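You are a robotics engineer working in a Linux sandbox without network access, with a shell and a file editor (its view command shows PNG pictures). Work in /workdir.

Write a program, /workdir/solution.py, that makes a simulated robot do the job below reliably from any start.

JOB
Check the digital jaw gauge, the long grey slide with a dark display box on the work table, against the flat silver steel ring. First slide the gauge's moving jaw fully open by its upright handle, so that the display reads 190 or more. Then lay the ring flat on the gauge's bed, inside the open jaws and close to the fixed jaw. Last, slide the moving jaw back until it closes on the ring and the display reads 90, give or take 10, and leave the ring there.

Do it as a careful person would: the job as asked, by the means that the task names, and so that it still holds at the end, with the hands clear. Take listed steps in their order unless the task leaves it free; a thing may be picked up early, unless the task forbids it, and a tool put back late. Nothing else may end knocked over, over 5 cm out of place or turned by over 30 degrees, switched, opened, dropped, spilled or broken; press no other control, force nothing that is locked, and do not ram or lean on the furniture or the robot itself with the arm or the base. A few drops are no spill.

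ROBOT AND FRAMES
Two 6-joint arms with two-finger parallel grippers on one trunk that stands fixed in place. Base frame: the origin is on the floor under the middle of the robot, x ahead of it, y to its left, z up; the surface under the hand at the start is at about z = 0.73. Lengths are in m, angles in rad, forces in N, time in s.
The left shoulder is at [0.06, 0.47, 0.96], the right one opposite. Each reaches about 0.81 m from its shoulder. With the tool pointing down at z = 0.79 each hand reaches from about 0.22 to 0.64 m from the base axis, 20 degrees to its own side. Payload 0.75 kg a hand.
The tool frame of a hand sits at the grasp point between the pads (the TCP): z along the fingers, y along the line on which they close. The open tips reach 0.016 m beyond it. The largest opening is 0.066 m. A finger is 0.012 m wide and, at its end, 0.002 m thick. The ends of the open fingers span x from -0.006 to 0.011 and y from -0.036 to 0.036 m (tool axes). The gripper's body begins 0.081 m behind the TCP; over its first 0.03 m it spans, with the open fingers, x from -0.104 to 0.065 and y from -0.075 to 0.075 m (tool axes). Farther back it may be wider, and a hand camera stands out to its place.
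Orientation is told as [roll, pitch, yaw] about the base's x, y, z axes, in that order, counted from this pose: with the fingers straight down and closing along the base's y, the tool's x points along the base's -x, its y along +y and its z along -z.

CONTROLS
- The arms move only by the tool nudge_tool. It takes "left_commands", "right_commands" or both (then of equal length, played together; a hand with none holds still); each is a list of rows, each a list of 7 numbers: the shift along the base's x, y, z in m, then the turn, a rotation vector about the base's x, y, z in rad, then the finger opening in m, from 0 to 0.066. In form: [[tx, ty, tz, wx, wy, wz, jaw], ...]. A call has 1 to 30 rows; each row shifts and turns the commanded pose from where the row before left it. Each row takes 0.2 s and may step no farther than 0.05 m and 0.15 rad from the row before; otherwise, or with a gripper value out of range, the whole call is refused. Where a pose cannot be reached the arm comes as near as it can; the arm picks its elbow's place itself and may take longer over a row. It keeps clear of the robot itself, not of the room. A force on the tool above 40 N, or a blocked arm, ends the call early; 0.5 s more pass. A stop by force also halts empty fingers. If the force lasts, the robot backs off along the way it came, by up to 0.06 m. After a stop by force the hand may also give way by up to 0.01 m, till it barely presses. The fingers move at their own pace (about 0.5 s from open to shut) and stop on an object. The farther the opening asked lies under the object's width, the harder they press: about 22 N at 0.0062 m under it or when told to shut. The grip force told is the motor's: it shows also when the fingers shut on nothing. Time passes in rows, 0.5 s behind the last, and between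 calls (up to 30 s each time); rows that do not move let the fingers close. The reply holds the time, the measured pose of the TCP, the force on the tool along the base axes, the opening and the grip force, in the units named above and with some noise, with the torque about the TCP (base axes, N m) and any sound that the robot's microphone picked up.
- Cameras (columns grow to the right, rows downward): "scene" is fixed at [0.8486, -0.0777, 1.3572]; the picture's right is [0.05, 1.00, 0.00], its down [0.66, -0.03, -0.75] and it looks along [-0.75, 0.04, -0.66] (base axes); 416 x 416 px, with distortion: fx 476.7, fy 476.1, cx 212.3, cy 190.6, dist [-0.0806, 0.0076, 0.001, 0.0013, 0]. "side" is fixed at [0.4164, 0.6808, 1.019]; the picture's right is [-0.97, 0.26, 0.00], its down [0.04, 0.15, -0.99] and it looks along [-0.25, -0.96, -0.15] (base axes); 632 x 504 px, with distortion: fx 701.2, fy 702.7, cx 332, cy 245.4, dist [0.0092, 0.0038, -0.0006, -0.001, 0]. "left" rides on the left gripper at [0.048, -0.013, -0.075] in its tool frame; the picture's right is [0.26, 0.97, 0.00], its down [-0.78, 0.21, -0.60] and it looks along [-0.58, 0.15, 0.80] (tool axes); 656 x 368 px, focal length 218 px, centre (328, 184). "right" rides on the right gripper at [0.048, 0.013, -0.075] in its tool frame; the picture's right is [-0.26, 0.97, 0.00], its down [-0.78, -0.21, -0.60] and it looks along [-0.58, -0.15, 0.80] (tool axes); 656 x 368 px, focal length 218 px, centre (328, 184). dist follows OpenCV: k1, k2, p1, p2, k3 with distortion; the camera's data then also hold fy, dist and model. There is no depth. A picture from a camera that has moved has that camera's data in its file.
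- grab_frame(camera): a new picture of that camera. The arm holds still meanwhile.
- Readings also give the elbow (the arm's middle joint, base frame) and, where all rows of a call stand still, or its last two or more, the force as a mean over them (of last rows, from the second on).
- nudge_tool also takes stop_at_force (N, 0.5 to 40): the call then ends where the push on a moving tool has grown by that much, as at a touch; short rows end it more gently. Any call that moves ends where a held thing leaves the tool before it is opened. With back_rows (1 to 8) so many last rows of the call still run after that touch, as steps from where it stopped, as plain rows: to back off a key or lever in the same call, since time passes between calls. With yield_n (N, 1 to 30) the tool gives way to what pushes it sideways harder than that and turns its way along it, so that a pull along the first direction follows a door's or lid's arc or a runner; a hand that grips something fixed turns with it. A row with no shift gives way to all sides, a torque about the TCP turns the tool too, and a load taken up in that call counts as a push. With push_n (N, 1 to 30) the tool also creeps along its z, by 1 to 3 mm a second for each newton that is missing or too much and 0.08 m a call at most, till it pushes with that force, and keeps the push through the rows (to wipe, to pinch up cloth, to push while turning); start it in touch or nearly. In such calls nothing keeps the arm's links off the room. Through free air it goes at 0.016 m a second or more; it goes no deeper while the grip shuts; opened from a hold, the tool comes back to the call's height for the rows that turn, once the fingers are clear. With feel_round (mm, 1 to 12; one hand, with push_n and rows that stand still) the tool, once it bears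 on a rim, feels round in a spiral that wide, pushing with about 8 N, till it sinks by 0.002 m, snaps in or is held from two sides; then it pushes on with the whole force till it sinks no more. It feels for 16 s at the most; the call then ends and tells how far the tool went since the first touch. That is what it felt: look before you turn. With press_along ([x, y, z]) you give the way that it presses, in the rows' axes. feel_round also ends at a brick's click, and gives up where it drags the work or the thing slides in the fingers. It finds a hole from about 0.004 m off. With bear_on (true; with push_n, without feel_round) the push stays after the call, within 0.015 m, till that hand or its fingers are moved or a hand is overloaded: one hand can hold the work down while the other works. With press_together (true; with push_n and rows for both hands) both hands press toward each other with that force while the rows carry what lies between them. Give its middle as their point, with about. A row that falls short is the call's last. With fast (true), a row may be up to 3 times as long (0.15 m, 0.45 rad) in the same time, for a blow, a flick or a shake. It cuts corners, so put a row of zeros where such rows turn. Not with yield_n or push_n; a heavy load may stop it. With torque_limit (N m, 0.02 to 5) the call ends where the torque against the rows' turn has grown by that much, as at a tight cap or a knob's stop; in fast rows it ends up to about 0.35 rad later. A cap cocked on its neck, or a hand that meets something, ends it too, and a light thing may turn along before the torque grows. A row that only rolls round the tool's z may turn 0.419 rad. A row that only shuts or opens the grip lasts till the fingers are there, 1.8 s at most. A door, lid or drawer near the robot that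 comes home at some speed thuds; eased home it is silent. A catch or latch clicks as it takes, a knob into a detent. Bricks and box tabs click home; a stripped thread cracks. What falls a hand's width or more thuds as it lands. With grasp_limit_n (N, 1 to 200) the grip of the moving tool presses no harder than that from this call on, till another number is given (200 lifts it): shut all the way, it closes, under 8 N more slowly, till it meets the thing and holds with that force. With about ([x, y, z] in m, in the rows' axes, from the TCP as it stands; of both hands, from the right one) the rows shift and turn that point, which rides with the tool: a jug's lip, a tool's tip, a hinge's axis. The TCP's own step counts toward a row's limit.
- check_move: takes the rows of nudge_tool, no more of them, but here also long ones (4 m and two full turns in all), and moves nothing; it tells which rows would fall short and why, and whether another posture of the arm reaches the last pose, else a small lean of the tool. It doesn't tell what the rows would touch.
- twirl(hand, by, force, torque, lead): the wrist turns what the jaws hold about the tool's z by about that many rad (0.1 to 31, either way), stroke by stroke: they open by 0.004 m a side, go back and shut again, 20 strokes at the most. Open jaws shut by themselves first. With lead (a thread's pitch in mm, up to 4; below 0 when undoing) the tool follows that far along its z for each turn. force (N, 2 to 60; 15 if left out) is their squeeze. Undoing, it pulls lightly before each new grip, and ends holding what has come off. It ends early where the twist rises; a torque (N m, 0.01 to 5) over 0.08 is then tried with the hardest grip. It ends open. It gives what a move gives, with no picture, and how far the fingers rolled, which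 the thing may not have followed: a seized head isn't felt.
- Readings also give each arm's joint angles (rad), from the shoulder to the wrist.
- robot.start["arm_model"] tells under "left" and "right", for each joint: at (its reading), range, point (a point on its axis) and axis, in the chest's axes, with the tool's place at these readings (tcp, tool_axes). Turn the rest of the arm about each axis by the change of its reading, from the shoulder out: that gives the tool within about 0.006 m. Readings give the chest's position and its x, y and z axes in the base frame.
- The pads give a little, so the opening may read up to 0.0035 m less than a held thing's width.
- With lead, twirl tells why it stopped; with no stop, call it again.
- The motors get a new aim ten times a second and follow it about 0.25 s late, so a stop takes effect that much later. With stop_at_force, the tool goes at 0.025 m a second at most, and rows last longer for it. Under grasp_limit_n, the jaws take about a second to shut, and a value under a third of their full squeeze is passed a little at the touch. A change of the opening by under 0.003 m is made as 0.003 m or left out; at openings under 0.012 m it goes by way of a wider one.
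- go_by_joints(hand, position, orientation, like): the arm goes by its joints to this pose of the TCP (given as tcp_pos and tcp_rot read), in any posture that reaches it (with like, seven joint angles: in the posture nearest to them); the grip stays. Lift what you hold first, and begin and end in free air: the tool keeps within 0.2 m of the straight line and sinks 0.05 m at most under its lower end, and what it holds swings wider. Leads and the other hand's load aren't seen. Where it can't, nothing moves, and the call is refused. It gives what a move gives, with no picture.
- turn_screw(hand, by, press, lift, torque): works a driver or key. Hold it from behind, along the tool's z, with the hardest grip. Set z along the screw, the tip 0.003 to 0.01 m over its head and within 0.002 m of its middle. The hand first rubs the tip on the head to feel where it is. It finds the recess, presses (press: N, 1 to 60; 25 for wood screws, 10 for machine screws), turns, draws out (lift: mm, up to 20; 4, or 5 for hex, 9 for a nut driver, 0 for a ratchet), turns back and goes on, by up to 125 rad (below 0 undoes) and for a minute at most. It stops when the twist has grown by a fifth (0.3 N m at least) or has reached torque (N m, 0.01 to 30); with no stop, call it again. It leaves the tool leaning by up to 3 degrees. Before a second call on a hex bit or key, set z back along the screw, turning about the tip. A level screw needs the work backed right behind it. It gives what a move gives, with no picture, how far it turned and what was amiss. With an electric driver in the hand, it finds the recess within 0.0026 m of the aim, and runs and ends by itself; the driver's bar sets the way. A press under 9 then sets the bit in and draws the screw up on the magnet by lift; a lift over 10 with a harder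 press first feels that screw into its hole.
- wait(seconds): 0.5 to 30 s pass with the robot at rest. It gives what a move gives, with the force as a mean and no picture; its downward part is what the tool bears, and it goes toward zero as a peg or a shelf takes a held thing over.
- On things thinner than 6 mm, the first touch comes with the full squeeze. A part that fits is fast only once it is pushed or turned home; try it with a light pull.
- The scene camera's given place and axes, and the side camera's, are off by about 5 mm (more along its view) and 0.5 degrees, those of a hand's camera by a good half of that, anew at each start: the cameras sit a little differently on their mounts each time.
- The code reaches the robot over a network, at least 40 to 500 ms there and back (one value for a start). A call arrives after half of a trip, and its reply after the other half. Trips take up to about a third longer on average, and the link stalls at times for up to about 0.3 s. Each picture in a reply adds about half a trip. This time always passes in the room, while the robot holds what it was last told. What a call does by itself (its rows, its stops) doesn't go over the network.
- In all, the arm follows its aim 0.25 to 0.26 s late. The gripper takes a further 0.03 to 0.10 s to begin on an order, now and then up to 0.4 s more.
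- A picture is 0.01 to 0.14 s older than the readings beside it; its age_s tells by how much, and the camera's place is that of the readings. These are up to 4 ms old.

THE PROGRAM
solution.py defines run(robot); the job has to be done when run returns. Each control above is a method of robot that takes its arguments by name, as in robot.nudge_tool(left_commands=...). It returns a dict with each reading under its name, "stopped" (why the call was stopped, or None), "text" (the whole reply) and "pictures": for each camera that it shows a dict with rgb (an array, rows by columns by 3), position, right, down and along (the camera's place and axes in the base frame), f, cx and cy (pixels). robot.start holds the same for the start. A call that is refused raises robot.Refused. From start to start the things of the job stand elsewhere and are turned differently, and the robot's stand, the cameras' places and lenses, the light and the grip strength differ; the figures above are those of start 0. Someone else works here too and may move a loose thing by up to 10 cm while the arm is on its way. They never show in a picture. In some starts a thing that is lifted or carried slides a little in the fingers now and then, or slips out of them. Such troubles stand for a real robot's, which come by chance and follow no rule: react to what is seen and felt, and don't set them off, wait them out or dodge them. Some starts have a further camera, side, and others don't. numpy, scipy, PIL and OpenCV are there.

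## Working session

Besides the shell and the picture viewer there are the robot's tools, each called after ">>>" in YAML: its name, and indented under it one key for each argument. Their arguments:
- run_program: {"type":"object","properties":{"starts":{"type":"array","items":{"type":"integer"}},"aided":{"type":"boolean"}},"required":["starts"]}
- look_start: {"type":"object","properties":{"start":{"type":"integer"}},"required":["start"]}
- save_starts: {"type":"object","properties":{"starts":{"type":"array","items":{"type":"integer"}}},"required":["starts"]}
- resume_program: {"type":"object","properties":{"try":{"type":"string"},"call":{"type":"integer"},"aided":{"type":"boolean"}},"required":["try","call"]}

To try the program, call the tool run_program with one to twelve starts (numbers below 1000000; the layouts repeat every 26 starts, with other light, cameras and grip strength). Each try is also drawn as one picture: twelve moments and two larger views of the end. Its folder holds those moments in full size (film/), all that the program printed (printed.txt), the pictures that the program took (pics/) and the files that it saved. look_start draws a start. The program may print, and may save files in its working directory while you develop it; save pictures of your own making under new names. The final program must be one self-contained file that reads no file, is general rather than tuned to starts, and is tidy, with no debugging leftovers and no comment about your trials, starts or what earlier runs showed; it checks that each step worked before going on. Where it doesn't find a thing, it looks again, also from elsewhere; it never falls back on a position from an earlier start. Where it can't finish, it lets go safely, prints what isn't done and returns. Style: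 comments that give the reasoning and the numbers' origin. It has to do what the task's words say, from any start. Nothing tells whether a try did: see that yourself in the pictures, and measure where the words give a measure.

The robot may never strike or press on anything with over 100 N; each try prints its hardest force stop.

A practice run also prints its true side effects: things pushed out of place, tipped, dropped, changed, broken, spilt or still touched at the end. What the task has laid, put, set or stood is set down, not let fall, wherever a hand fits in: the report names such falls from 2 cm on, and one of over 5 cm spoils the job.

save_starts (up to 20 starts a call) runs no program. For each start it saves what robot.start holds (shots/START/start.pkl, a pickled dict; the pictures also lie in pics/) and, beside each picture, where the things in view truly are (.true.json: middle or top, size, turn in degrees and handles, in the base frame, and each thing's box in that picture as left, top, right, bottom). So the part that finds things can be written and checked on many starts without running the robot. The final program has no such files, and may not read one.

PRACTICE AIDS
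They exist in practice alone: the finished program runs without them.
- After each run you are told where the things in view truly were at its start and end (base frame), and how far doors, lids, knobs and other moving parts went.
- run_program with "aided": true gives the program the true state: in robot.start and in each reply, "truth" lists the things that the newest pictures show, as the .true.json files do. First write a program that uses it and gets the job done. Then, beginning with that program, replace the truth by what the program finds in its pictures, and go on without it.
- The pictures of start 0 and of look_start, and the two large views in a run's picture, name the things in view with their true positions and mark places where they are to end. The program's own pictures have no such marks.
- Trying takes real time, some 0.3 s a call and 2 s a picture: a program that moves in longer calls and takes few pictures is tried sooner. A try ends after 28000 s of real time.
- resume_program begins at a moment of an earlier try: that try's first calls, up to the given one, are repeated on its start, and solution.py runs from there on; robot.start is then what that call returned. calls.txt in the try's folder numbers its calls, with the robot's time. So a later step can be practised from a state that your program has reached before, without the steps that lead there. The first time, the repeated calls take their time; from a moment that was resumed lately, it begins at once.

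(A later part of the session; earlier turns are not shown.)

```bash
cd /workdir; cat dev/p1_vision.py
```

```text
"""Check the jaw gauge against the ring: open the jaw, lay the ring on the bed, close the jaw.

The arms are soft and their readings are degrees off, so nothing is done blind: the outlines of
the gauge and the ring are fitted to the pictures, and that tells where each hand truly is.
Lengths are in m and angles in rad.
"""
from collections import namedtuple

import cv2
import numpy as np
from scipy.ndimage import maximum_filter
from scipy.spatial.transform import Rotation

UP = np.array([0.0, 0.0, 1.0])
TABLE = 0.73  # height of the work table, from the task

# The gauge, measured in pictures. Its frame: origin on the bed at the middle of the fixed jaw's
# face, u the way the jaw opens, v towards the display box, z up. Boxes are (u0, u1, v0, v1, z0, z1).
BED_HEIGHT = 0.022
BED = (-0.023, 0.2745, -0.055, 0.0545, -BED_HEIGHT, 0.0)
FIXED_JAW = (-0.0238, 0.0, -0.0395, 0.0395, 0.0, 0.0475)
MOVING_JAW = (0.0008, 0.0248, -0.0395, 0.0395, 0.0, 0.0475)  # with the jaws shut
DISPLAY_BOX = (-0.0238, 0.1045, 0.056, 0.0995, -BED_HEIGHT, 0.063)
DISPLAY = (0.0154, 0.0856, 0.064, 0.092, 0.0644, 0.0644)
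RULER = (-0.0095, 0.2107, -0.055, -0.041, 0.0, 0.0)
KNOB_U, KNOB_RADIUS, KNOB_Z, STEM_RADIUS = 0.0174, 0.0133, (0.069, 0.083), 0.0058
FULL_GAP = 0.2  # the slide's travel; the display shows the gap in mm

# The ring: 90 mm across, as the task has it; bore and height measured in pictures.
RING_OUTER, RING_INNER, RING_HEIGHT = 0.045, 0.025, 0.018
RING_CHAMFER = 0.0004  # so much smaller its top face looks
RING_MASS = 0.62  # kg, for that volume of steel

# A finger in the tool frame, y counted outwards from half the opening: the corners of its
# outline as the hand's camera sees it, and two convex bodies that cover the whole of it.
FINGER_OUTLINE = np.array([[0.0158, 0.017, -0.02], [0.0084, 0.0005, 0.0163],
                           [-0.0015, 0.0003, 0.016], [-0.0201, 0.0053, -0.035]])
FINGER_BODIES = (
    np.vstack([FINGER_OUTLINE[1:3], [[0.019, 0.024, -0.036], [0.02, 0.003, -0.04],
                                     [-0.03, 0.008, -0.062], [-0.03, 0.025, -0.062]]]),
    np.array([[x, y, z] for y in (0.003, 0.026) for x, z in (
        (0.018, -0.036), (0.029, -0.047), (0.028, -0.058), (0.018, -0.075),
        (-0.025, -0.065), (-0.025, -0.09))]))


# ---------------------------------------------------------------------------------- geometry

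def unit(v):
    return v / np.maximum(np.linalg.norm(v, axis=-1, keepdims=True), 1e-12)


def turn(vector):
    return Rotation.from_rotvec(vector).as_matrix()


def turn_vector(matrix):
    return Rotation.from_matrix(matrix).as_rotvec()


def tipped(normal):
    """The least turn that takes the vertical to this normal."""
    return turn(unit(np.cross(UP, normal)) * np.arccos(np.clip(normal[2], -1, 1)))


class Pose(namedtuple("Pose", "p R")):
    """A place and three axes (the columns of R)."""

    def out(self, points):
        return np.asarray(points) @ self.R.T + self.p

    def into(self, points):
        return (np.asarray(points) - self.p) @ self.R

    def times(self, other):
        return Pose(self.out(other.p), self.R @ other.R)

    def inverse(self):
        return Pose(-self.p @ self.R, self.R.T)

    def shifted(self, by):
        return Pose(self.p + by, self.R)

    def apart(self, other):
        """Distance and angle to another pose."""
        return np.linalg.norm(self.p - other.p), np.linalg.norm(turn_vector(self.R.T @ other.R))


# ---------------------------------------------------------------------------------- outlines
# An outline is an array with a row for each point on an edge: place (3), direction (3), tone
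# (+1 if the edge is brighter on its left, -1 if darker, 0 if unknown, as on bare metal) and
# whether it slides with the moving jaw.

Solid = namedtuple("Solid", "foot z0 z1 tone slides")  # an upright prism on a convex foot


def block(box, tone, u=0.0, slides=0):
    u0, u1, v0, v1, z0, z1 = box
    return Solid(np.array([[u0, v0], [u1, v0], [u1, v1], [u0, v1]]) + [u, 0], z0, z1, tone, slides)


def circle(radius, count):
    angles = (np.arange(count) + 0.5) * 2 * np.pi / count
    return radius * np.c_[np.cos(angles), np.sin(angles), np.zeros(count)]


def gauge_solids(gap):
    """The gauge's parts; with no gap given, only those that stand still."""
    solids = [block(BED, 0), block(FIXED_JAW, 0), block(DISPLAY_BOX, -1)]
    if gap is not None:
        middle = [gap + KNOB_U, 0]
        solids += [block(MOVING_JAW, 0, gap, 1),
                   Solid(circle(1.02 * KNOB_RADIUS, 16)[:, :2] + middle, *KNOB_Z, -1, 1),
                   Solid(circle(1.08 * STEM_RADIUS, 8)[:, :2] + middle, MOVING_JAW[5], KNOB_Z[0], -1, 1)]
    return solids


def faces(solid):
    """Outward normals and offsets of the sides, the top and the bottom."""
    way = unit(np.roll(solid.foot, -1, 0) - solid.foot)
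    sides = np.c_[way[:, 1], -way[:, 0], np.zeros(len(way))]
    return np.vstack([sides, UP, -UP]), np.r_[(sides[:, :2] * solid.foot).sum(1), solid.z1, -solid.z0]


def hidden(points, eye, solids):
    """Which points lie behind the solids. These are taken 1 mm smaller, to spare their own edges."""
    behind = np.zeros(len(points), bool)
    for solid in solids:
        normals, offsets = faces(solid)
        a, b = points @ normals.T - offsets + 0.001, normals @ eye - offsets + 0.001
        with np.errstate(all="ignore"):
            t = a / (a - b)
        enter = np.where(a > 0, np.where(b < a, t, np.inf), 0).max(1)
        behind |= enter < np.where((a <= 0) & (b > 0), t, 1).min(1)
    return behind


def edge(a, b, tone, slides=0, step=0.004):
    count = max(1, round(np.linalg.norm(b - a) / step))
    along = (np.arange(count)[:, None] + 0.5) / count
    return np.hstack([a + along * (b - a), np.tile(np.r_[unit(b - a), tone, slides], (count, 1))])


def top_edges(solid, step=0.004):
    corners = np.c_[solid.foot, np.full(len(solid.foot), solid.z1)]
    return [edge(a, b, solid.tone, solid.slides, step) for a, b in zip(corners, np.roll(corners, -1, 0))]


def solid_edges(solid, eye):
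    """A solid's silhouette; on metal also the edges between faces, which shine differently."""
    normals, offsets = faces(solid)
    front, n = normals @ eye > offsets, len(solid.foot)
    low, high = (np.c_[solid.foot, np.full(n, z)] for z in (solid.z0, solid.z1))
    edges = []
    for i in range(n):
        j = (i + 1) % n
        for a, b, left, right in ((high[i], high[j], n, i), (low[i], low[j], i, n + 1), (low[j], high[j], i, j)):
            if front[left] != front[right] or (front[left] and solid.tone == 0):
                edges.append(edge(a, b, solid.tone if front[left] else -solid.tone, solid.slides))
    return edges


def placed(outline, pose):
    return np.hstack([pose.out(outline[:, :3]), outline[:, 3:6] @ pose.R.T, outline[:, 6:]])


def gauge_outline(gauge, gap, eye):
    """The edges of the gauge that can be seen from eye."""
    eye, solids = gauge.into(eye), gauge_solids(gap)
    outline = np.vstack([e for s in solids for e in solid_edges(s, eye)]
                        + top_edges(block(DISPLAY, 1)) + top_edges(block(RULER, 1)))
    return placed(outline[~hidden(outline[:, :3], eye, solids)], gauge)


def round_edge(radius, z, tone, count):
    points = circle(radius, count)
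    return np.hstack([points + z * UP, unit(np.cross(UP, points)), np.tile([tone, 0], (count, 1))])


def ring_outline(ring, eye, tone):
    """The ring's edges seen from eye; its frame lies in the middle of its top face.

    Against the table the top is the brighter (tone 1); against the bed it may be either (0).
    """
    eye = ring.into(eye)
    outer, inner = round_edge(RING_OUTER, -RING_HEIGHT, 0, 32), round_edge(RING_INNER, -RING_HEIGHT, 0, 20)
    # The lower edges show where the outer wall faces the eye, and through the bore.
    facing = (unit(outer[:, :2]) * (eye - outer[:, :3])[:, :2]).sum(1) > 0.15 * eye[2]
    at_top = inner[:, :3] + (eye - inner[:, :3]) * RING_HEIGHT / (eye[2] + RING_HEIGHT)
    through = np.linalg.norm(at_top[:, :2], axis=1) < RING_INNER - 0.003
    return placed(np.vstack([round_edge(RING_OUTER - RING_CHAMFER, 0, tone, 72),
                             round_edge(RING_INNER, 0, -tone, 56), outer[facing], inner[through]]), ring)


def ring_solid(ring):
    return Solid((circle(RING_OUTER + 0.004, 16) + ring.p)[:, :2], ring.p[2] - RING_HEIGHT, ring.p[2], 0, 0)


def finger_points(points, opening, side):
    return (points + [0, opening / 2, 0]) * [1, side, 1]


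def finger_outline(opening):
    edges = []
    for side in (1, -1):
        corners = finger_points(FINGER_OUTLINE, opening, side)
        edges += [edge(a, b, -side, step=0.002) for a, b in zip(corners, corners[1:])]
    return np.vstack(edges)


# ---------------------------------------------------------------------------------- pictures

def camera_pose(picture):
    axes = np.array([picture[k] for k in ("right", "down", "along")], float).T
    return Pose(np.array(picture["position"], float), Rotation.from_matrix(axes).as_matrix())


def slopes_of(tone, blur):
    """The tone's gradient, scaled so that on an edge it equals the edge's contrast."""
    down, right = np.gradient(cv2.GaussianBlur(tone, (0, 0), blur))
    return np.stack([right, down], -1) * np.float32(2.5 * np.hypot(blur, 0.8))


def edginess(slope, normal, tone):
    """1 on a clear edge of this direction and tone, about 0 on plain or random ground.

    A contrast of 7 % counts half: more than grain, less than metal against metal.
    """
    across = slope[..., 0] * normal[..., 0] + slope[..., 1] * normal[..., 1]
    total = slope[..., 0] ** 2 + slope[..., 1] ** 2
    score = (2 * across ** 2 - total) / (total + 0.07 ** 2)
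    return np.where(across * tone < 0, -0.5 * np.abs(score), score)


class View:
    """A picture, the pose of its camera, and a mask of the pixels that nothing known covers."""

    def __init__(self, picture, pose):
        self.rgb, self.pose, self.dist = picture["rgb"], pose, picture.get("dist")
        self.focal = np.array([picture["f"], picture.get("fy", picture["f"])])
        self.centre = np.array([picture["cx"], picture["cy"]]) - 0.5
        # Logarithms make contrast independent of the light; blue against red lifts steel off wood.
        log = np.log(self.rgb.astype(np.float32) + 20)
        self.tone = log.mean(2) + 0.8 * (log[..., 2] - log[..., 0])
        self.slopes = {blur: slopes_of(self.tone, blur) for blur in (0.9, 1.5, 2.5)}
        self.clear = np.zeros(self.tone.shape, np.uint8)
        self.clear[3:-3, 3:-3] = 1

    def project(self, points):
        q = self.pose.into(points)
        xy = q[..., :2] / np.maximum(q[..., 2:], 1e-3)
        if self.dist is not None:
            k1, k2, p1, p2, k3 = self.dist
            x, y = xy[..., 0], xy[..., 1]
            r = np.minimum(x * x + y * y, 1.0)
            radial = 1 + r * (k1 + r * (k2 + r * k3))
            xy = np.stack([x * radial + 2 * p1 * x * y + p2 * (r + 2 * x * x),
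                           y * radial + 2 * p2 * x * y + p1 * (r + 2 * y * y)], -1)
        return np.where(q[..., 2:] > 0.005, np.clip(xy * self.focal + self.centre, -9e3, 9e3), -1e4)

    def index(self, pixels):
        height, width = self.clear.shape
        return (np.clip(pixels[..., 1] + 0.5, 0, height - 1).astype(int),
                np.clip(pixels[..., 0] + 0.5, 0, width - 1).astype(int))

    def shows(self, points):
        return self.clear[self.index(self.project(points))] > 0

    def normals(self, points, ways):
        along = unit(self.project(points + 1e-4 * ways) - self.project(points))
        return np.stack([along[..., 1], -along[..., 0]], -1)

    def cover(self, points):
        """Leaves out the pixels of a convex body, and 5 more round it."""
        pixels = self.project(points)
        pixels = pixels[pixels[:, 0] > -1e4]
        if len(pixels) > 2:
            hull = cv2.convexHull(pixels.round().astype(np.int32))
            cv2.fillConvexPoly(self.clear, hull, 0)
            cv2.polylines(self.clear, [hull], True, 0, 10)

    def sample(self, image, pixels):
        pixels = pixels.astype(np.float32)
        return cv2.remap(image, pixels[..., 0], pixels[..., 1], cv2.INTER_LINEAR, borderMode=cv2.BORDER_REPLICATE)

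    def match(self, points, ways, tones, reach):
        """For each point: pixel, normal, distance to the best edge across it, and that edge's worth."""
        pixels, normals = self.project(points), self.normals(points, ways)
        offsets = np.arange(-reach, reach + 0.1, 0.5)
        at = pixels[:, None] + offsets[:, None] * normals[:, None]
        slope, tones = self.sample(self.slopes[0.9], at), tones[:, None]
        across = (slope * normals[:, None]).sum(-1)
        strength = np.where(tones == 0, np.abs(across), across * tones)
        worth = np.clip(edginess(slope, normals[:, None], tones), 0, 1) * self.clear[self.index(at)]
        worth[:, 1:-1] *= (strength[:, 1:-1] >= strength[:, :-2]) & (strength[:, 1:-1] > strength[:, 2:])
        worth[:, [0, -1]] = 0
        merit = worth * np.sqrt(np.clip(strength, 0, 0.6)) * np.exp(-(offsets / reach) ** 2)
        i, k = np.arange(len(points)), np.clip(merit.argmax(1), 1, len(offsets) - 2)
        a, b, c = strength[i, k - 1], strength[i, k], strength[i, k + 1]
        between = np.clip(0.5 * (c - a) / np.maximum(2 * b - a - c, 1e-6), -0.5, 0.5)
        return pixels, normals, offsets[k] + 0.5 * between, worth[i, k]


# motion: how the outline had to be moved; slide: how far its sliding part had to go besides;
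# hits: for each point in view, how well it lies on an edge (0 to 1); doubt: what stays uncertain.
Fit = namedtuple("Fit", "motion slide hits doubt")


def fit(view, outline, pivot, doubt, slide_way=np.zeros(3)):
    """Lays an outline on a picture's edges.

    doubt holds the standard deviations of the shift (3), the turn about pivot (3) and the slide.
    Random trials within it find the right basin; least squares on the edges then finishes.
    """
    doubt = np.maximum(doubt, 1e-6)
    random = np.random.default_rng(0)
    few = outline[::max(1, len(outline) // 150)]
    normals = view.normals(few[:, :3], few[:, 3:6])

    def moved(rows, x):
        points = rows[:, :3] - pivot + x[:, 6, None, None] * rows[:, 7:] * slide_way
        return points @ turn(x[:, 3:6]).transpose(0, 2, 1) + pivot + x[:, None, :3]

    def scores(x, blur):
        at = view.index(view.project(moved(few, x)))
        score = edginess(view.slopes[blur][at], normals, few[:, 6]) * view.clear[at]
        return score.mean(1) - 0.003 * ((x / doubt) ** 2).sum(1)

    trials = random.normal(size=(3000, 7)) * doubt
    trials = trials[np.argsort(-scores(trials, 2.5))[:40]]
    for share, blur in ((0.3, 2.5), (0.15, 1.5), (0.07, 1.5)):
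        near = trials[:, None] + random.normal(size=(len(trials), 30, 7)) * doubt * share
        near[:, 0] = trials
        score = scores(near.reshape(-1, 7), blur).reshape(len(trials), -1)
        order = np.argsort(-score.max(1))[:len(trials) // 2]
        trials = near[order, score[order].argmax(1)]

    best, best_merit = None, -np.inf
    for x in np.vstack([trials, np.zeros(7)]):
        for reach in (7, 5, 4, 3, 2.5, 2.5):  # pixels
            points = moved(outline, x + np.vstack([np.zeros(7), 1e-5 * np.eye(7)]))
            pixels, across, miss, worth = view.match(
                points[0], outline[:, 3:6] @ turn(x[3:6]).T, outline[:, 6], reach)
            rates = ((view.project(points[1:]) - pixels) * across).sum(-1).T / 1e-5
            step = np.zeros(7)
            for _ in range(3):
                # Neighbouring points err together, so each counts as if 2 pixels uncertain.
                weight = worth / (1 + ((miss - rates @ step) / (0.35 * reach)) ** 2) / 2.0 ** 2
                firmness = rates.T @ (weight[:, None] * rates) + np.diag(doubt ** -2)
                step = np.linalg.solve(firmness, rates.T @ (weight * miss) - x / doubt ** 2)
            x = x + step
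        # An edge is hit within 1.5 pixels or, from close by, within the 1 mm that it is rounded off.
        slack = np.maximum(1.5, 0.001 * view.focal[0] / np.linalg.norm(points[0] - view.pose.p, axis=1))
        hits = np.where(view.shows(points[0]), worth * np.exp(-((miss - rates @ step) / slack) ** 2), np.nan)
        merit = np.nansum(hits - 0.25) - 0.5 * ((x / doubt) ** 2).sum()
        if merit > best_merit:
            motion = Pose(pivot + x[:3] - turn(x[3:6]) @ pivot, turn(x[3:6]))
            best, best_merit = Fit(motion, x[6], hits, np.sqrt(np.diag(np.linalg.inv(firmness)))), merit
    return best


def quality(hits, least):
    """The share of an outline that lies on edges; with fewer than least points in view it falls."""
    return np.nansum(hits) / max(np.isfinite(hits).sum(), least)


def sweep(view, outline, height, yaws, count):
    """Tries a level outline all over the table, in views from above; gives the best poses."""
    cell, pad = 0.003, 110
    xs, ys = np.arange(0.05, 0.85, cell), np.arange(-0.8, 0.8, cell)  # all that the arms can reach
    x, y = np.meshgrid(xs, ys)
    levels, level_of = np.unique(outline[:, 2], return_inverse=True)
    plans = []
    for z in levels:
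        pixels = view.project(np.stack([x, y, np.full(x.shape, height + z)], -1))
        plans.append(slopes_of(view.sample(view.tone, pixels), 1.0) * view.clear[view.index(pixels)][..., None])
    # Points of one straight edge share their map of scores.
    _, firsts, kind_of = np.unique(outline[:, 2:7].round(6), axis=0, return_index=True, return_inverse=True)
    best, best_yaw = np.full(x.shape, -np.inf), np.zeros(x.shape)
    for yaw in yaws:
        rows = placed(outline, Pose(np.zeros(3), turn(yaw * UP)))
        total = np.zeros(x.shape, np.float32)
        for kind, first in enumerate(firsts):
            left = np.cross(UP, rows[first, 3:6]).astype(np.float32)
            score = np.pad(edginess(plans[level_of[first]], left, np.float32(rows[first, 6])), pad)
            for i, j in (rows[kind_of.ravel() == kind, :2] / cell).round().astype(int) + pad:
                total += score[j:j + len(ys), i:i + len(xs)]
        best_yaw[total > best] = yaw
        best = np.maximum(best, total)
    peaks = np.argwhere((best == maximum_filter(best, 15)) & (best > 0))
    peaks = sorted(peaks, key=lambda at: -best[tuple(at)])[:count]
    return [Pose(np.array([xs[i], ys[j], height]), turn(best_yaw[j, i] * UP)) for j, i in peaks]


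def find_gauge(view):
    """The gauge anywhere in a view, as (quality, pose). It stands level on the table."""
    marks = np.vstack([e for box in (BED, DISPLAY) for e in top_edges(block(box, 1), 0.012)]
                      + top_edges(block(DISPLAY_BOX[:5] + DISPLAY[5:], -1), 0.02))
    best = 0.0, None
    for pose in sweep(view, marks, TABLE + BED_HEIGHT, np.radians(np.arange(0, 360, 4)), 4):
        found = fit(view, gauge_outline(pose, None, view.pose.p), pose.out([0.1, 0.03, 0]),
                    np.array([0.006, 0.006, 0.006, 0.015, 0.015, 0.04, 0]))
        if quality(found.hits, 150) > best[0]:
            p, axes = found.motion.times(pose)
            best = quality(found.hits, 150), Pose(np.r_[p[:2], pose.p[2]], turn(np.arctan2(axes[1, 0], axes[0, 0]) * UP))
    return best


def find_gap(view, gauge):
    """The opening of the jaws at which the moving jaw's edges best meet those of the view."""
    def score(gap):
        rows = gauge_outline(gauge, gap, view.pose.p)
        rows = rows[rows[:, 7] > 0]
        at = view.index(view.project(rows[:, :3]))
        on_edges = edginess(view.slopes[1.5][at], view.normals(rows[:, :3], rows[:, 3:6]), rows[:, 6])
        # The dark knob is the surest sign, so its points count threefold.
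        return ((on_edges - 0.2) * view.clear[at] * (1 + 2 * np.abs(rows[:, 6]))).sum()
    return max(np.arange(0, FULL_GAP + 0.001, 0.002), key=score)


def fit_ring(view, ring, gauge, gap, shift, tilt):
    """The ring near a given pose, as (quality, pose); shift and tilt tell how far off that may be."""
    u, v, z = gauge.into(ring.p)
    over_bed = BED[0] < u < BED[1] + RING_OUTER and abs(v) < BED[3] + RING_OUTER and z > 0.005
    outline = ring_outline(ring, view.pose.p, 0 if over_bed else 1)
    behind = hidden(gauge.into(outline[:, :3]), gauge.into(view.pose.p), gauge_solids(gap))
    if behind.mean() > 0.7:
        return 0.0, ring
    found = fit(view, outline[~behind], ring.p, np.r_[shift * np.ones(3), tilt, tilt, 0, 0])
    hits = np.full(len(outline), np.nan)
    hits[~behind] = found.hits
    p, axes = found.motion.times(ring)
    # Other round things match one circle, so the worse of the top's two counts.
    return min(quality(hits[:72], 40), quality(hits[72:128], 28)), Pose(p, tipped(axes[:, 2]))


def find_ring(view, gauge, gap):
    """The ring anywhere on the table or the bed, as (quality, pose)."""
    best = 0.0, None
    for height, tone in ((TABLE, 1), (TABLE + BED_HEIGHT, 0)):
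        marks = np.vstack([round_edge(RING_OUTER, 0, tone, 24), round_edge(RING_INNER, 0, -tone, 24)])
        for pose in sweep(view, marks, height + RING_HEIGHT, [0.0], 3):
            best = max(best, fit_ring(view, pose, gauge, gap, 0.004, 0.06), key=lambda found: found[0])
    return best
```

```bash
cd /workdir; cat dev/p2_arm.py; cat dev/p3_plan.py
```

```text
# ---------------------------------------------------------------------------------- arms

FULLY_OPEN = 0.066
HAND_DOWN = np.diag([-1.0, 1.0, -1.0])  # the tool's axes at roll, pitch and yaw 0
TCP = np.zeros(3)

# A joint comes to rest short of its aim: by DROOP under the arm's own weight, by FRICTION against
# the way it last turned, and by GIVE for each N m of load. Measured as aim less reading, from the
# shoulder to the wrist; each arm refines the first two as it moves.
DROOP = np.array([0, -20, 3, 0, -7, 0]) / 1000
FRICTION = np.array([3, 21, 8, 3, 3, 4]) / 1000
GIVE = np.array([0, 1 / 180, 1 / 150, 0, 0, 0])

# The ring is near the payload. With it the shoulder can hold the arm anywhere, but raises it only
# up to a moment of 1.23 kg m (measured, with the masses in Arm.moment): about 0.52 m out.
LIFT_LIMIT = 1.17


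class Setback(Exception):
    """A step did not work out."""


def bearing(v):
    return np.arctan2(v[..., 1], v[..., 0])


def hand_axes(yaw, lean):
    """Tool axes with the fingers leaning out of the vertical, about the line on which they close."""
    return Rotation.from_euler("yz", np.stack([-lean, yaw], -1)).as_matrix() @ HAND_DOWN


def difference(a, b):
    """The shift and the turn that take pose b to pose a."""
    return np.concatenate([a.p - b.p, turn_vector(a.R @ b.R.swapaxes(-1, -2))], -1)


class Arm:
    """One arm. Its poses are true ones: the readings plus joint offsets found with its camera."""

    def __init__(self, robot, name, both):
        self.robot, self.name, self.both = robot, name, both
        start, model = robot.start, robot.start["arm_model"][name]
        chest = Pose(np.array(start["chest position"]), turn(turn_vector(np.array(start["chest axes"]).T)))
        self.joints = [j for j, (low, high) in enumerate(model["range"]) if high > low]
        self.at, self.limits, axes, points = (np.array(model[key])[self.joints]
                                              for key in ("at", "range", "axis", "point"))
        self.axes, self.points = unit(axes @ chest.R.T), chest.out(points)
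        self.tool = chest.times(Pose(np.array(model["tcp"]), turn(turn_vector(np.array(model["tool_axes"]).T))))
        self.offsets, self.angles_when_seen = np.zeros(6), None
        self.droop, self.friction, self.way = DROOP, FRICTION, np.zeros(6)
        self.opening, self.lift_limit = FULLY_OPEN, LIFT_LIMIT
        self.load = None  # the ring's middle in the tool frame, while it hangs from the hand
        self.read(start)
        self.aim = self.forward(self.angles + DROOP / 2)[0]

        # The camera sits some mm off its given place; the outline of the fingers tells where.
        picture = start["pictures"][name]
        self.given_mount = self.mount = self.pose.inverse().times(camera_pose(picture))
        found = fit(View(picture, self.mount), finger_outline(self.width), self.mount.p,
                    np.array([0.003, 0.003, 0.004, 0.007, 0.007, 0.007, 0]))
        if quality(found.hits, 40) > 0.45:
            self.mount = found.motion.inverse().times(self.mount)

    def forward(self, angles):
        """The tool's pose at these joint angles (one set or rows of them), and its Jacobian."""
        R, t, axes, points = np.broadcast_to(np.eye(3), angles.shape[:-1] + (3, 3)), 0, [], []
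        for axis, point, change in zip(self.axes, self.points, (angles - self.at).T):
            axes.append(R @ axis)
            points.append(R @ point + t)
            R = R @ turn(np.multiply.outer(change, axis))
            t = points[-1] - R @ point
        p = R @ self.tool.p + t
        rates = [np.concatenate([np.cross(axis, p - point), axis], -1) for axis, point in zip(axes, points)]
        return Pose(p, R @ self.tool.R), np.stack(rates, -1)

    def solve(self, pose, angles=None):
        """Joint angles for a pose (or rows of them) by Newton's method, and whether they reach it."""
        if angles is None:
            # Begin at the model's posture, swung round to face the pose and rolled to its yaw.
            swing = bearing(pose.p - self.points[0]) - bearing(self.tool.p - self.points[0])
            roll = bearing(pose.R[..., 1]) - bearing(self.tool.R[:, 1]) - swing
            angles = self.at + self.axes[:, 2] * np.stack([swing, *[0 * swing] * 4, roll], -1)
        for _ in range(25):
            now, rates = self.forward(angles)
            miss = difference(pose, now)
            if np.abs(miss).max() < 1e-6:
                break
            back = rates.swapaxes(-1, -2)
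            step = np.linalg.solve(back @ rates + 1e-5 * np.eye(6), back @ miss[..., None])[..., 0]
            angles = angles + step / np.maximum(1, np.abs(step).max(-1, keepdims=True) / 0.3)
        return (angles + np.pi) % (2 * np.pi) - np.pi, np.abs(miss).max(-1) < 1e-4

    def strain(self, poses, load=None):
        """What it costs to take these poses: about 1 where it gets awkward, endless out of reach.

        Near a straight elbow or wrist, joint friction reads as forces that trip the robot's stop.
        With a load given, the shoulder must also be able to raise it.
        """
        angles, reached = self.solve(poses)
        cost = 0 if load is None else np.exp(np.minimum((self.moment(angles, load) - self.lift_limit) / 0.02 + 2.5, 9))
        angles = angles - self.offsets
        room = np.minimum(angles - self.limits[:, 0], self.limits[:, 1] - angles).min(-1)
        cost += (np.exp((0.7 - angles[..., 2]) / 0.15) + np.exp((0.45 - angles[..., 4]) / 0.15)
                 + np.exp((0.2 - room) / 0.08) + 0.2 * angles[..., 3] ** 2)
        return np.where(reached, cost, np.inf)

    def moment(self, angles, load):
        """The moment on the shoulder in kg m, with the ring at load in the tool frame.

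        The arm is reckoned as 0.85 kg at the elbow and 1.32 kg at 0.13 m behind the TCP.
        """
        pose, rates = self.forward(angles)
        outwards = (np.cross(rates[..., None, 3:, 1], UP) @ pose.R)[..., 0, :]
        lever = -rates[..., 2, 1]
        return (0.85 * (lever + rates[..., 2, 2]) + 1.32 * (lever - 0.13 * outwards[..., 2])
                + RING_MASS * (lever + outwards @ load))

    def bearable(self, path):
        """The path with the load kept farther out wherever the shoulder could not raise it."""
        path, shoulder = path.copy(), self.angles[1]
        for angles in path:
            if angles[1] < shoulder:
                rates = self.forward(angles)[1]
                outwards = np.linalg.solve(rates, np.r_[np.cross(rates[3:, 1], UP), 0, 0, 0])
                farther = angles + outwards * (shoulder - angles[1]) / outwards[1]
                if self.moment(farther, self.load) > self.lift_limit:
                    angles[:] = farther
            shoulder = angles[1]
        return path

    @property
    def pose(self):
        return self.forward(self.angles + self.offsets)[0]

    def read(self, reply):
        axes = Rotation.from_euler("xyz", reply[self.name + "_tcp_rot"]).as_matrix() @ HAND_DOWN
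        self.angles = self.solve(Pose(np.array(reply[self.name + "_tcp_pos"]), axes),
                                 np.array(reply[self.name + "_joint angles"])[self.joints])[0]
        self.width = reply[self.name + "_width"]

    def send(self, rows):
        for first in range(0, len(rows), 30):
            commands = [[*map(float, row), self.opening] for row in rows[first:first + 30]]
            reply = self.robot.nudge_tool(**{self.name + "_commands": commands})
            for arm in self.both:
                arm.read(reply)
                if reply["stopped"]:  # then the robot aims both hands at where they are
                    arm.aim, arm.way = arm.forward(arm.angles)[0], np.zeros(6)
            if reply["stopped"]:
                raise Setback(reply["stopped"])

    def set_opening(self, opening):
        self.opening = opening
        self.send(np.zeros((2, 6)))

    def follow(self, path, learn):
        """Takes the joints through rows of readings, aiming past them by what they will fall short.

        Tells how far the hand has stayed from the path's end; a turn of 0.01 counts as 1 mm.
        """
        sag = np.zeros(path.shape)
        if self.load is not None:
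            path = self.bearable(path)
            sag = GIVE * 9.81 * RING_MASS * self.forward(path)[1][:, 2]
        at, way, rows = self.angles, self.way, []
        for angles, extra in zip(path, sag):
            turns = np.abs(angles - at) > 0.001
            at, way = np.where(turns, angles, at), np.where(turns, np.sign(angles - at), way)
            aim = self.forward(angles + self.droop + way * self.friction + extra)[0]
            row, self.aim = difference(aim, self.aim), aim
            parts = 1 + int(max(np.linalg.norm(row[:3]) / 0.048, np.linalg.norm(row[3:]) / 0.145))
            rows += parts * [row / parts]
        reversed_, self.way = way * self.way < 0, way
        self.send(rows + [np.zeros(6)])
        short = path[-1] - self.angles
        dbg("   follow", self.name, len(rows), "way", way.astype(int), "short", mm(short), "fric", mm(self.friction), "droop", mm(self.droop), "err", mm(difference(self.forward(path[-1])[0], self.forward(self.angles)[0])), learn)  # DBG
        if learn:
            # Where a joint has turned about, half of what it fell short is put down to friction.
            short = np.clip(short, -0.02, 0.02)
            friction = np.clip(self.friction + reversed_ * way * short / 2, 0.5 * FRICTION, 2 * FRICTION)
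            self.droop, self.friction = self.droop + short - way * (friction - self.friction), friction
        distance, angle = self.forward(self.angles)[0].apart(self.forward(path[-1])[0])
        return max(distance, angle / 10)

    def line(self, first, goal, step, about):
        """Rows of joint angles that take the tool's point about straight from first to goal."""
        start = self.forward(first)[0]
        last, reached = self.solve(goal)
        if not reached:
            raise Setback(f"the {self.name} arm cannot reach")
        # The hand turns the way that the wrist's range allows, which may be the long way round.
        spin = (last - first)[[0, 5]] @ self.axes[[0, 5], 2] * UP
        rest = turn_vector(turn(-spin) @ goal.R @ start.R.T)
        shift = goal.out(about) - start.out(about)
        count = 1 + int(max(np.linalg.norm(shift), np.linalg.norm(spin + rest) / 5) / step)
        share = np.arange(1, count + 1)[:, None] / count
        axes = turn(share * spin) @ turn(share * rest) @ start.R
        return self.solve(Pose(start.out(about) + share * shift - axes @ about, axes), first + share * (last - first))[0]

    def go(self, goal, step, within=0.008, about=TCP, touching=False):
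        """Takes the tool's point about along a straight line, by step a row, to within so much of goal.

        A hand that is touching something is not corrected, as that would only press harder.
        """
        path = self.line(self.angles + self.offsets, goal, step, about) - self.offsets
        miss = self.follow(path, not touching)
        for _ in range(0 if touching else 3):
            if miss > within:
                miss = self.follow(path[-1:], True)

    def look(self):
        """A new picture from the hand, with the fingers left out."""
        picture = self.robot.grab_frame(camera=self.name)["pictures"][self.name]
        self.angles = self.solve(camera_pose(picture).times(self.given_mount.inverse()), self.angles)[0]
        pose = self.pose
        view = View(picture, pose.times(self.mount))
        for body in FINGER_BODIES:
            for side in (1, -1):
                view.cover(pose.out(finger_points(body, self.width, side)))
        return view

    def doubt(self):
        """How far the pose may be off, as a share of what the task gives: it grows with each move."""
        if self.angles_when_seen is None:
            return 1.0
        return min(1.0, 0.3 + np.abs(self.angles - self.angles_when_seen).max())

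    def correct(self, camera):
        """Takes up where the hand's camera has been seen to be."""
        true = camera.times(self.mount.inverse())
        weights = np.array([1, 1, 1, 0.2, 0.2, 0.2])
        for _ in range(3):
            pose, rates = self.forward(self.angles + self.offsets)
            rates = weights[:, None] * rates
            # Damped, lest a small error in a nearly straight arm be taken for a large offset.
            self.offsets = self.offsets + np.linalg.solve(
                rates.T @ rates + 0.03 ** 2 * np.eye(6), rates.T @ (weights * difference(true, pose)))
        self.angles_when_seen = self.angles


# ---------------------------------------------------------------------------------- grips

SLAB = (-0.5, 0.177, -1, 1, 0.773, 0.833)  # the plate under the arms, base frame; it overhangs the table
# Other work stands round the gauge, up to 0.135 m tall. Only its own strip of the table is clear.
SURROUNDINGS = ((-1, -0.07, -1, 1, -1, 0.113), (0.36, 1, -1, 1, -1, 0.113), (-1, 1, -1, -0.16, -1, 0.113))
SAFE_HEIGHT = 0.93  # of the TCP: 0.05 m between the fingertips and all that
PAD = np.array([0.003, 0.0, 0.007])  # tool frame: the middle of the part of the pads that grips the ring
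RING_OPENING = 0.045  # leaves 12 mm on each side of the ring's wall
HAVEN = np.array([0.03, 0.175, 0.0])  # gauge frame: clear table behind the display box, easy to lift from
UNWORKABLE = 25.0  # the cost of a grip that sinks some 15 mm into a thing


def hand_points(opening):
    """Points all over the fingers and the front of the gripper's body, at most 0.02 m apart."""
    blade = FINGER_BODIES[0]
    finger = np.vstack([np.unique((blade[:, None] + blade).reshape(-1, 3) / 2, axis=0), FINGER_BODIES[1]])
    x, y = np.meshgrid(np.linspace(-0.104, 0.065, 10), np.linspace(-0.075, 0.075, 9))
    body = np.stack([x.ravel(), y.ravel(), np.full(x.size, -0.081)], -1)
    return np.vstack([finger_points(finger, opening, 1), finger_points(finger, opening, -1), body])


def crowding(poses, opening, gauge, gap, knob):
    """What it costs that the hand comes near things: 3 for a touch, 0.4 for 16 mm of air."""
    def cost(points, box):
        low, high = np.reshape(box, (3, 2)).T
        beyond = np.maximum(low - points, points - high)
        distance = np.linalg.norm(np.maximum(beyond, 0), axis=-1) + np.minimum(beyond.max(-1), 0)
        return 3 * np.exp(-distance.min(-1) / 0.008)

    points = poses.p[:, None] + hand_points(opening) @ poses.R.swapaxes(-1, -2)
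    local = gauge.into(points)
    by_jaw = local - np.multiply.outer(gap, [1, 0, 0])[..., None, :]
    # The fingertips may come down on the bed, so its top is taken 10 mm lower.
    fixed = (BED[:5] + (-0.01,), FIXED_JAW, DISPLAY_BOX) + SURROUNDINGS
    handle = (KNOB_U - KNOB_RADIUS, KNOB_U + KNOB_RADIUS, -KNOB_RADIUS, KNOB_RADIUS, 0, KNOB_Z[1])
    return (cost(points, SLAB) + sum(cost(local, box) for box in fixed) + cost(by_jaw, MOVING_JAW)
            + (cost(by_jaw, handle) if knob else 0))


def backed(pose, by):
    """The pose drawn back along the fingers; what they point at stays in the camera's view."""
    return Pose(pose.p - np.asarray(by)[..., None] * pose.R[..., 2], pose.R)


def aloft(pose):
    """The pose drawn back to the safe height."""
    return backed(pose, np.maximum(0, SAFE_HEIGHT - pose.p[..., 2]) / -pose.R[..., 2, 2])


def knob_grip(gauge, gap, axes):
    knob = gauge.out(np.multiply.outer(gap, [1, 0, 0]) + [KNOB_U, 0, np.mean(KNOB_Z)])
    return Pose(knob - PAD[0] * axes[..., 0], axes)


def ring_grip(ring, axes, side):
    """One finger in the bore and one outside, with the ring towards side (+1 or -1) of the tool's y.

    The ring is wider than the hand opens. It hangs by the lever that the pads have on its wall,
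    so the tips go down to 0.5 mm above its underside.
    """
    p = -side * (RING_OUTER + RING_INNER) / 2 * axes[..., 1] - axes @ PAD
    p[..., 2] = 0.0005 - RING_HEIGHT - (axes[..., 2, :] @ FINGER_OUTLINE[1:3].T).min(-1)
    return Pose(ring.out(p), ring.R @ axes)


def plan_stroke(arms, gauge, gap, goal):
    """The arm and the tool's axes for sliding the jaw, and the gap to which that grip can take it.

    The ends of the slide may lie at the edge of reach, so the fingers lean outwards,
    and where that is not enough, the other hand takes over on the way.
    """
    yaw, lean = (a.ravel() for a in np.meshgrid(np.radians(range(-100, 101, 10)), np.radians(range(0, 51, 5))))
    gaps = np.linspace(gap, goal, 7)
    axes, all_gaps = np.repeat(hand_axes(yaw, lean), len(gaps), 0), np.tile(gaps, len(yaw))
    grips = knob_grip(gauge, all_gaps, axes)
    shared = (crowding(grips, FULLY_OPEN, gauge, all_gaps, False) + (np.repeat(lean, len(gaps)) / 0.7) ** 2
              + 0.3 * (axes[:, :, 0] @ gauge.R[:, 0]) ** 2)  # pads that face along the slide need no friction
    costs = np.concatenate([shared + arm.strain(grips) + 0.2 * arm.strain(aloft(grips)) for arm in arms])
    costs = costs.reshape(-1, len(gaps))
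    up_to = np.maximum.accumulate(costs, 1)
    onwards = np.maximum.accumulate(costs[:, ::-1], 1)[:, ::-1]
    totals = up_to.min(0) + onwards.min(0)  # of two strokes, by the gap at which they meet
    totals[[0, -1]] = np.inf, up_to[:, -1].min()
    end = totals.argmin()
    if totals[end] > UNWORKABLE:
        raise Setback("the handle is out of reach")
    best = up_to[:, end].argmin()
    dbg("stroke", arms[best // len(yaw)].name, "yaw %.0f lean %.0f" % (np.degrees(yaw[best % len(yaw)]), np.degrees(lean[best % len(yaw)])), "to %.3f" % gaps[end], costs[best].round(1), totals.round(1))  # DBG
    return arms[best // len(yaw)], axes[best % len(yaw) * len(gaps)], gaps[end]


# pick and place: the tool's axes in the ring's frame; to: where the ring goes; lifted: else it is slid.
Move = namedtuple("Move", "cost arm side pick place to lifted")


def plan_ring(arms, gauge, gap, ring, goal):
    """The best next move of the ring on its way to goal.

    Where it lies too far out to be lifted, it is first slid over the table towards HAVEN.
    It is round, so the hand may turn it on the way; only the lean of the fingers has to stay.
    """
    yaws, leans = np.radians(range(-180, 180, 10)), np.radians(range(-25, 26, 5))
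    axes = hand_axes(*(a.ravel() for a in np.meshgrid(yaws, leans)))
    leaning = (leans[:, None] / 0.3) ** 2
    turning = 0.5 * np.subtract.outer(yaws, yaws) ** 2
    way = (gauge.out(HAVEN) - ring.p) * [1, 1, 0]
    stops = [ring.shifted(share * way) for share in np.linspace(0, 1, 1 + int(np.linalg.norm(way) / 0.03))]

    carries, slides = [[] for _ in stops], [[] for _ in stops]
    for side in (1, -1):
        grips = [ring_grip(at, axes, side) for at in [goal] + stops]
        near = [sum(crowding(backed(grip, by), RING_OPENING, gauge, gap, True) for by in (0, 0.03)) for grip in grips]
        load = [0, -side * (RING_OUTER + RING_INNER) / 2, 0]
        for arm in arms:
            place, *gripping = ((cost + arm.strain(grip) + 0.2 * arm.strain(aloft(grip))).reshape(len(leans), -1)
                                for cost, grip in zip(near, grips))
            for k, stop in enumerate(stops):
                costs = np.max(gripping[:k + 1], 0) + leaning
                i, a = np.unravel_index(costs.argmin(), costs.shape)
                pick = hand_axes(yaws[a], leans[i])
                slides[k].append(Move(costs[i, a], arm, side, pick, pick, stop, False))

                lifting = gripping[k] + arm.strain(grips[k + 1], load).reshape(len(leans), -1) + leaning
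                costs = lifting[:, :, None] + place[:, None] + turning
                i, a, b = np.unravel_index(costs.argmin(), costs.shape)
                carries[k].append(Move(costs[i, a, b], arm, side, hand_axes(yaws[a], leans[i]), hand_axes(yaws[b], leans[i]), goal, True))
    carries, slides = ([min(moves, key=lambda move: move.cost) for moves in kind] for kind in (carries, slides))
    # A slide is worth its while only where it eases the carry by more than it costs itself.
    options = [carries[0]] + [slide._replace(cost=slide.cost + 0.3 * k + min(carry.cost, UNWORKABLE - 5 - k))
                              for k, (slide, carry) in enumerate(zip(slides, carries))][1:]
    for o, c in zip(options, carries): dbg("option %.1f" % o.cost, o.arm.name, o.side, "carry %.1f" % c.cost, c.arm.name, c.side, "lean %.0f yaw %.0f -> %.0f" % tuple(np.degrees([np.arcsin(c.pick[2, 0]), bearing(c.pick[:, 1]) - np.pi / 2, bearing(c.place[:, 1]) - np.pi / 2])))  # DBG
    return min(options, key=lambda move: move.cost)
```

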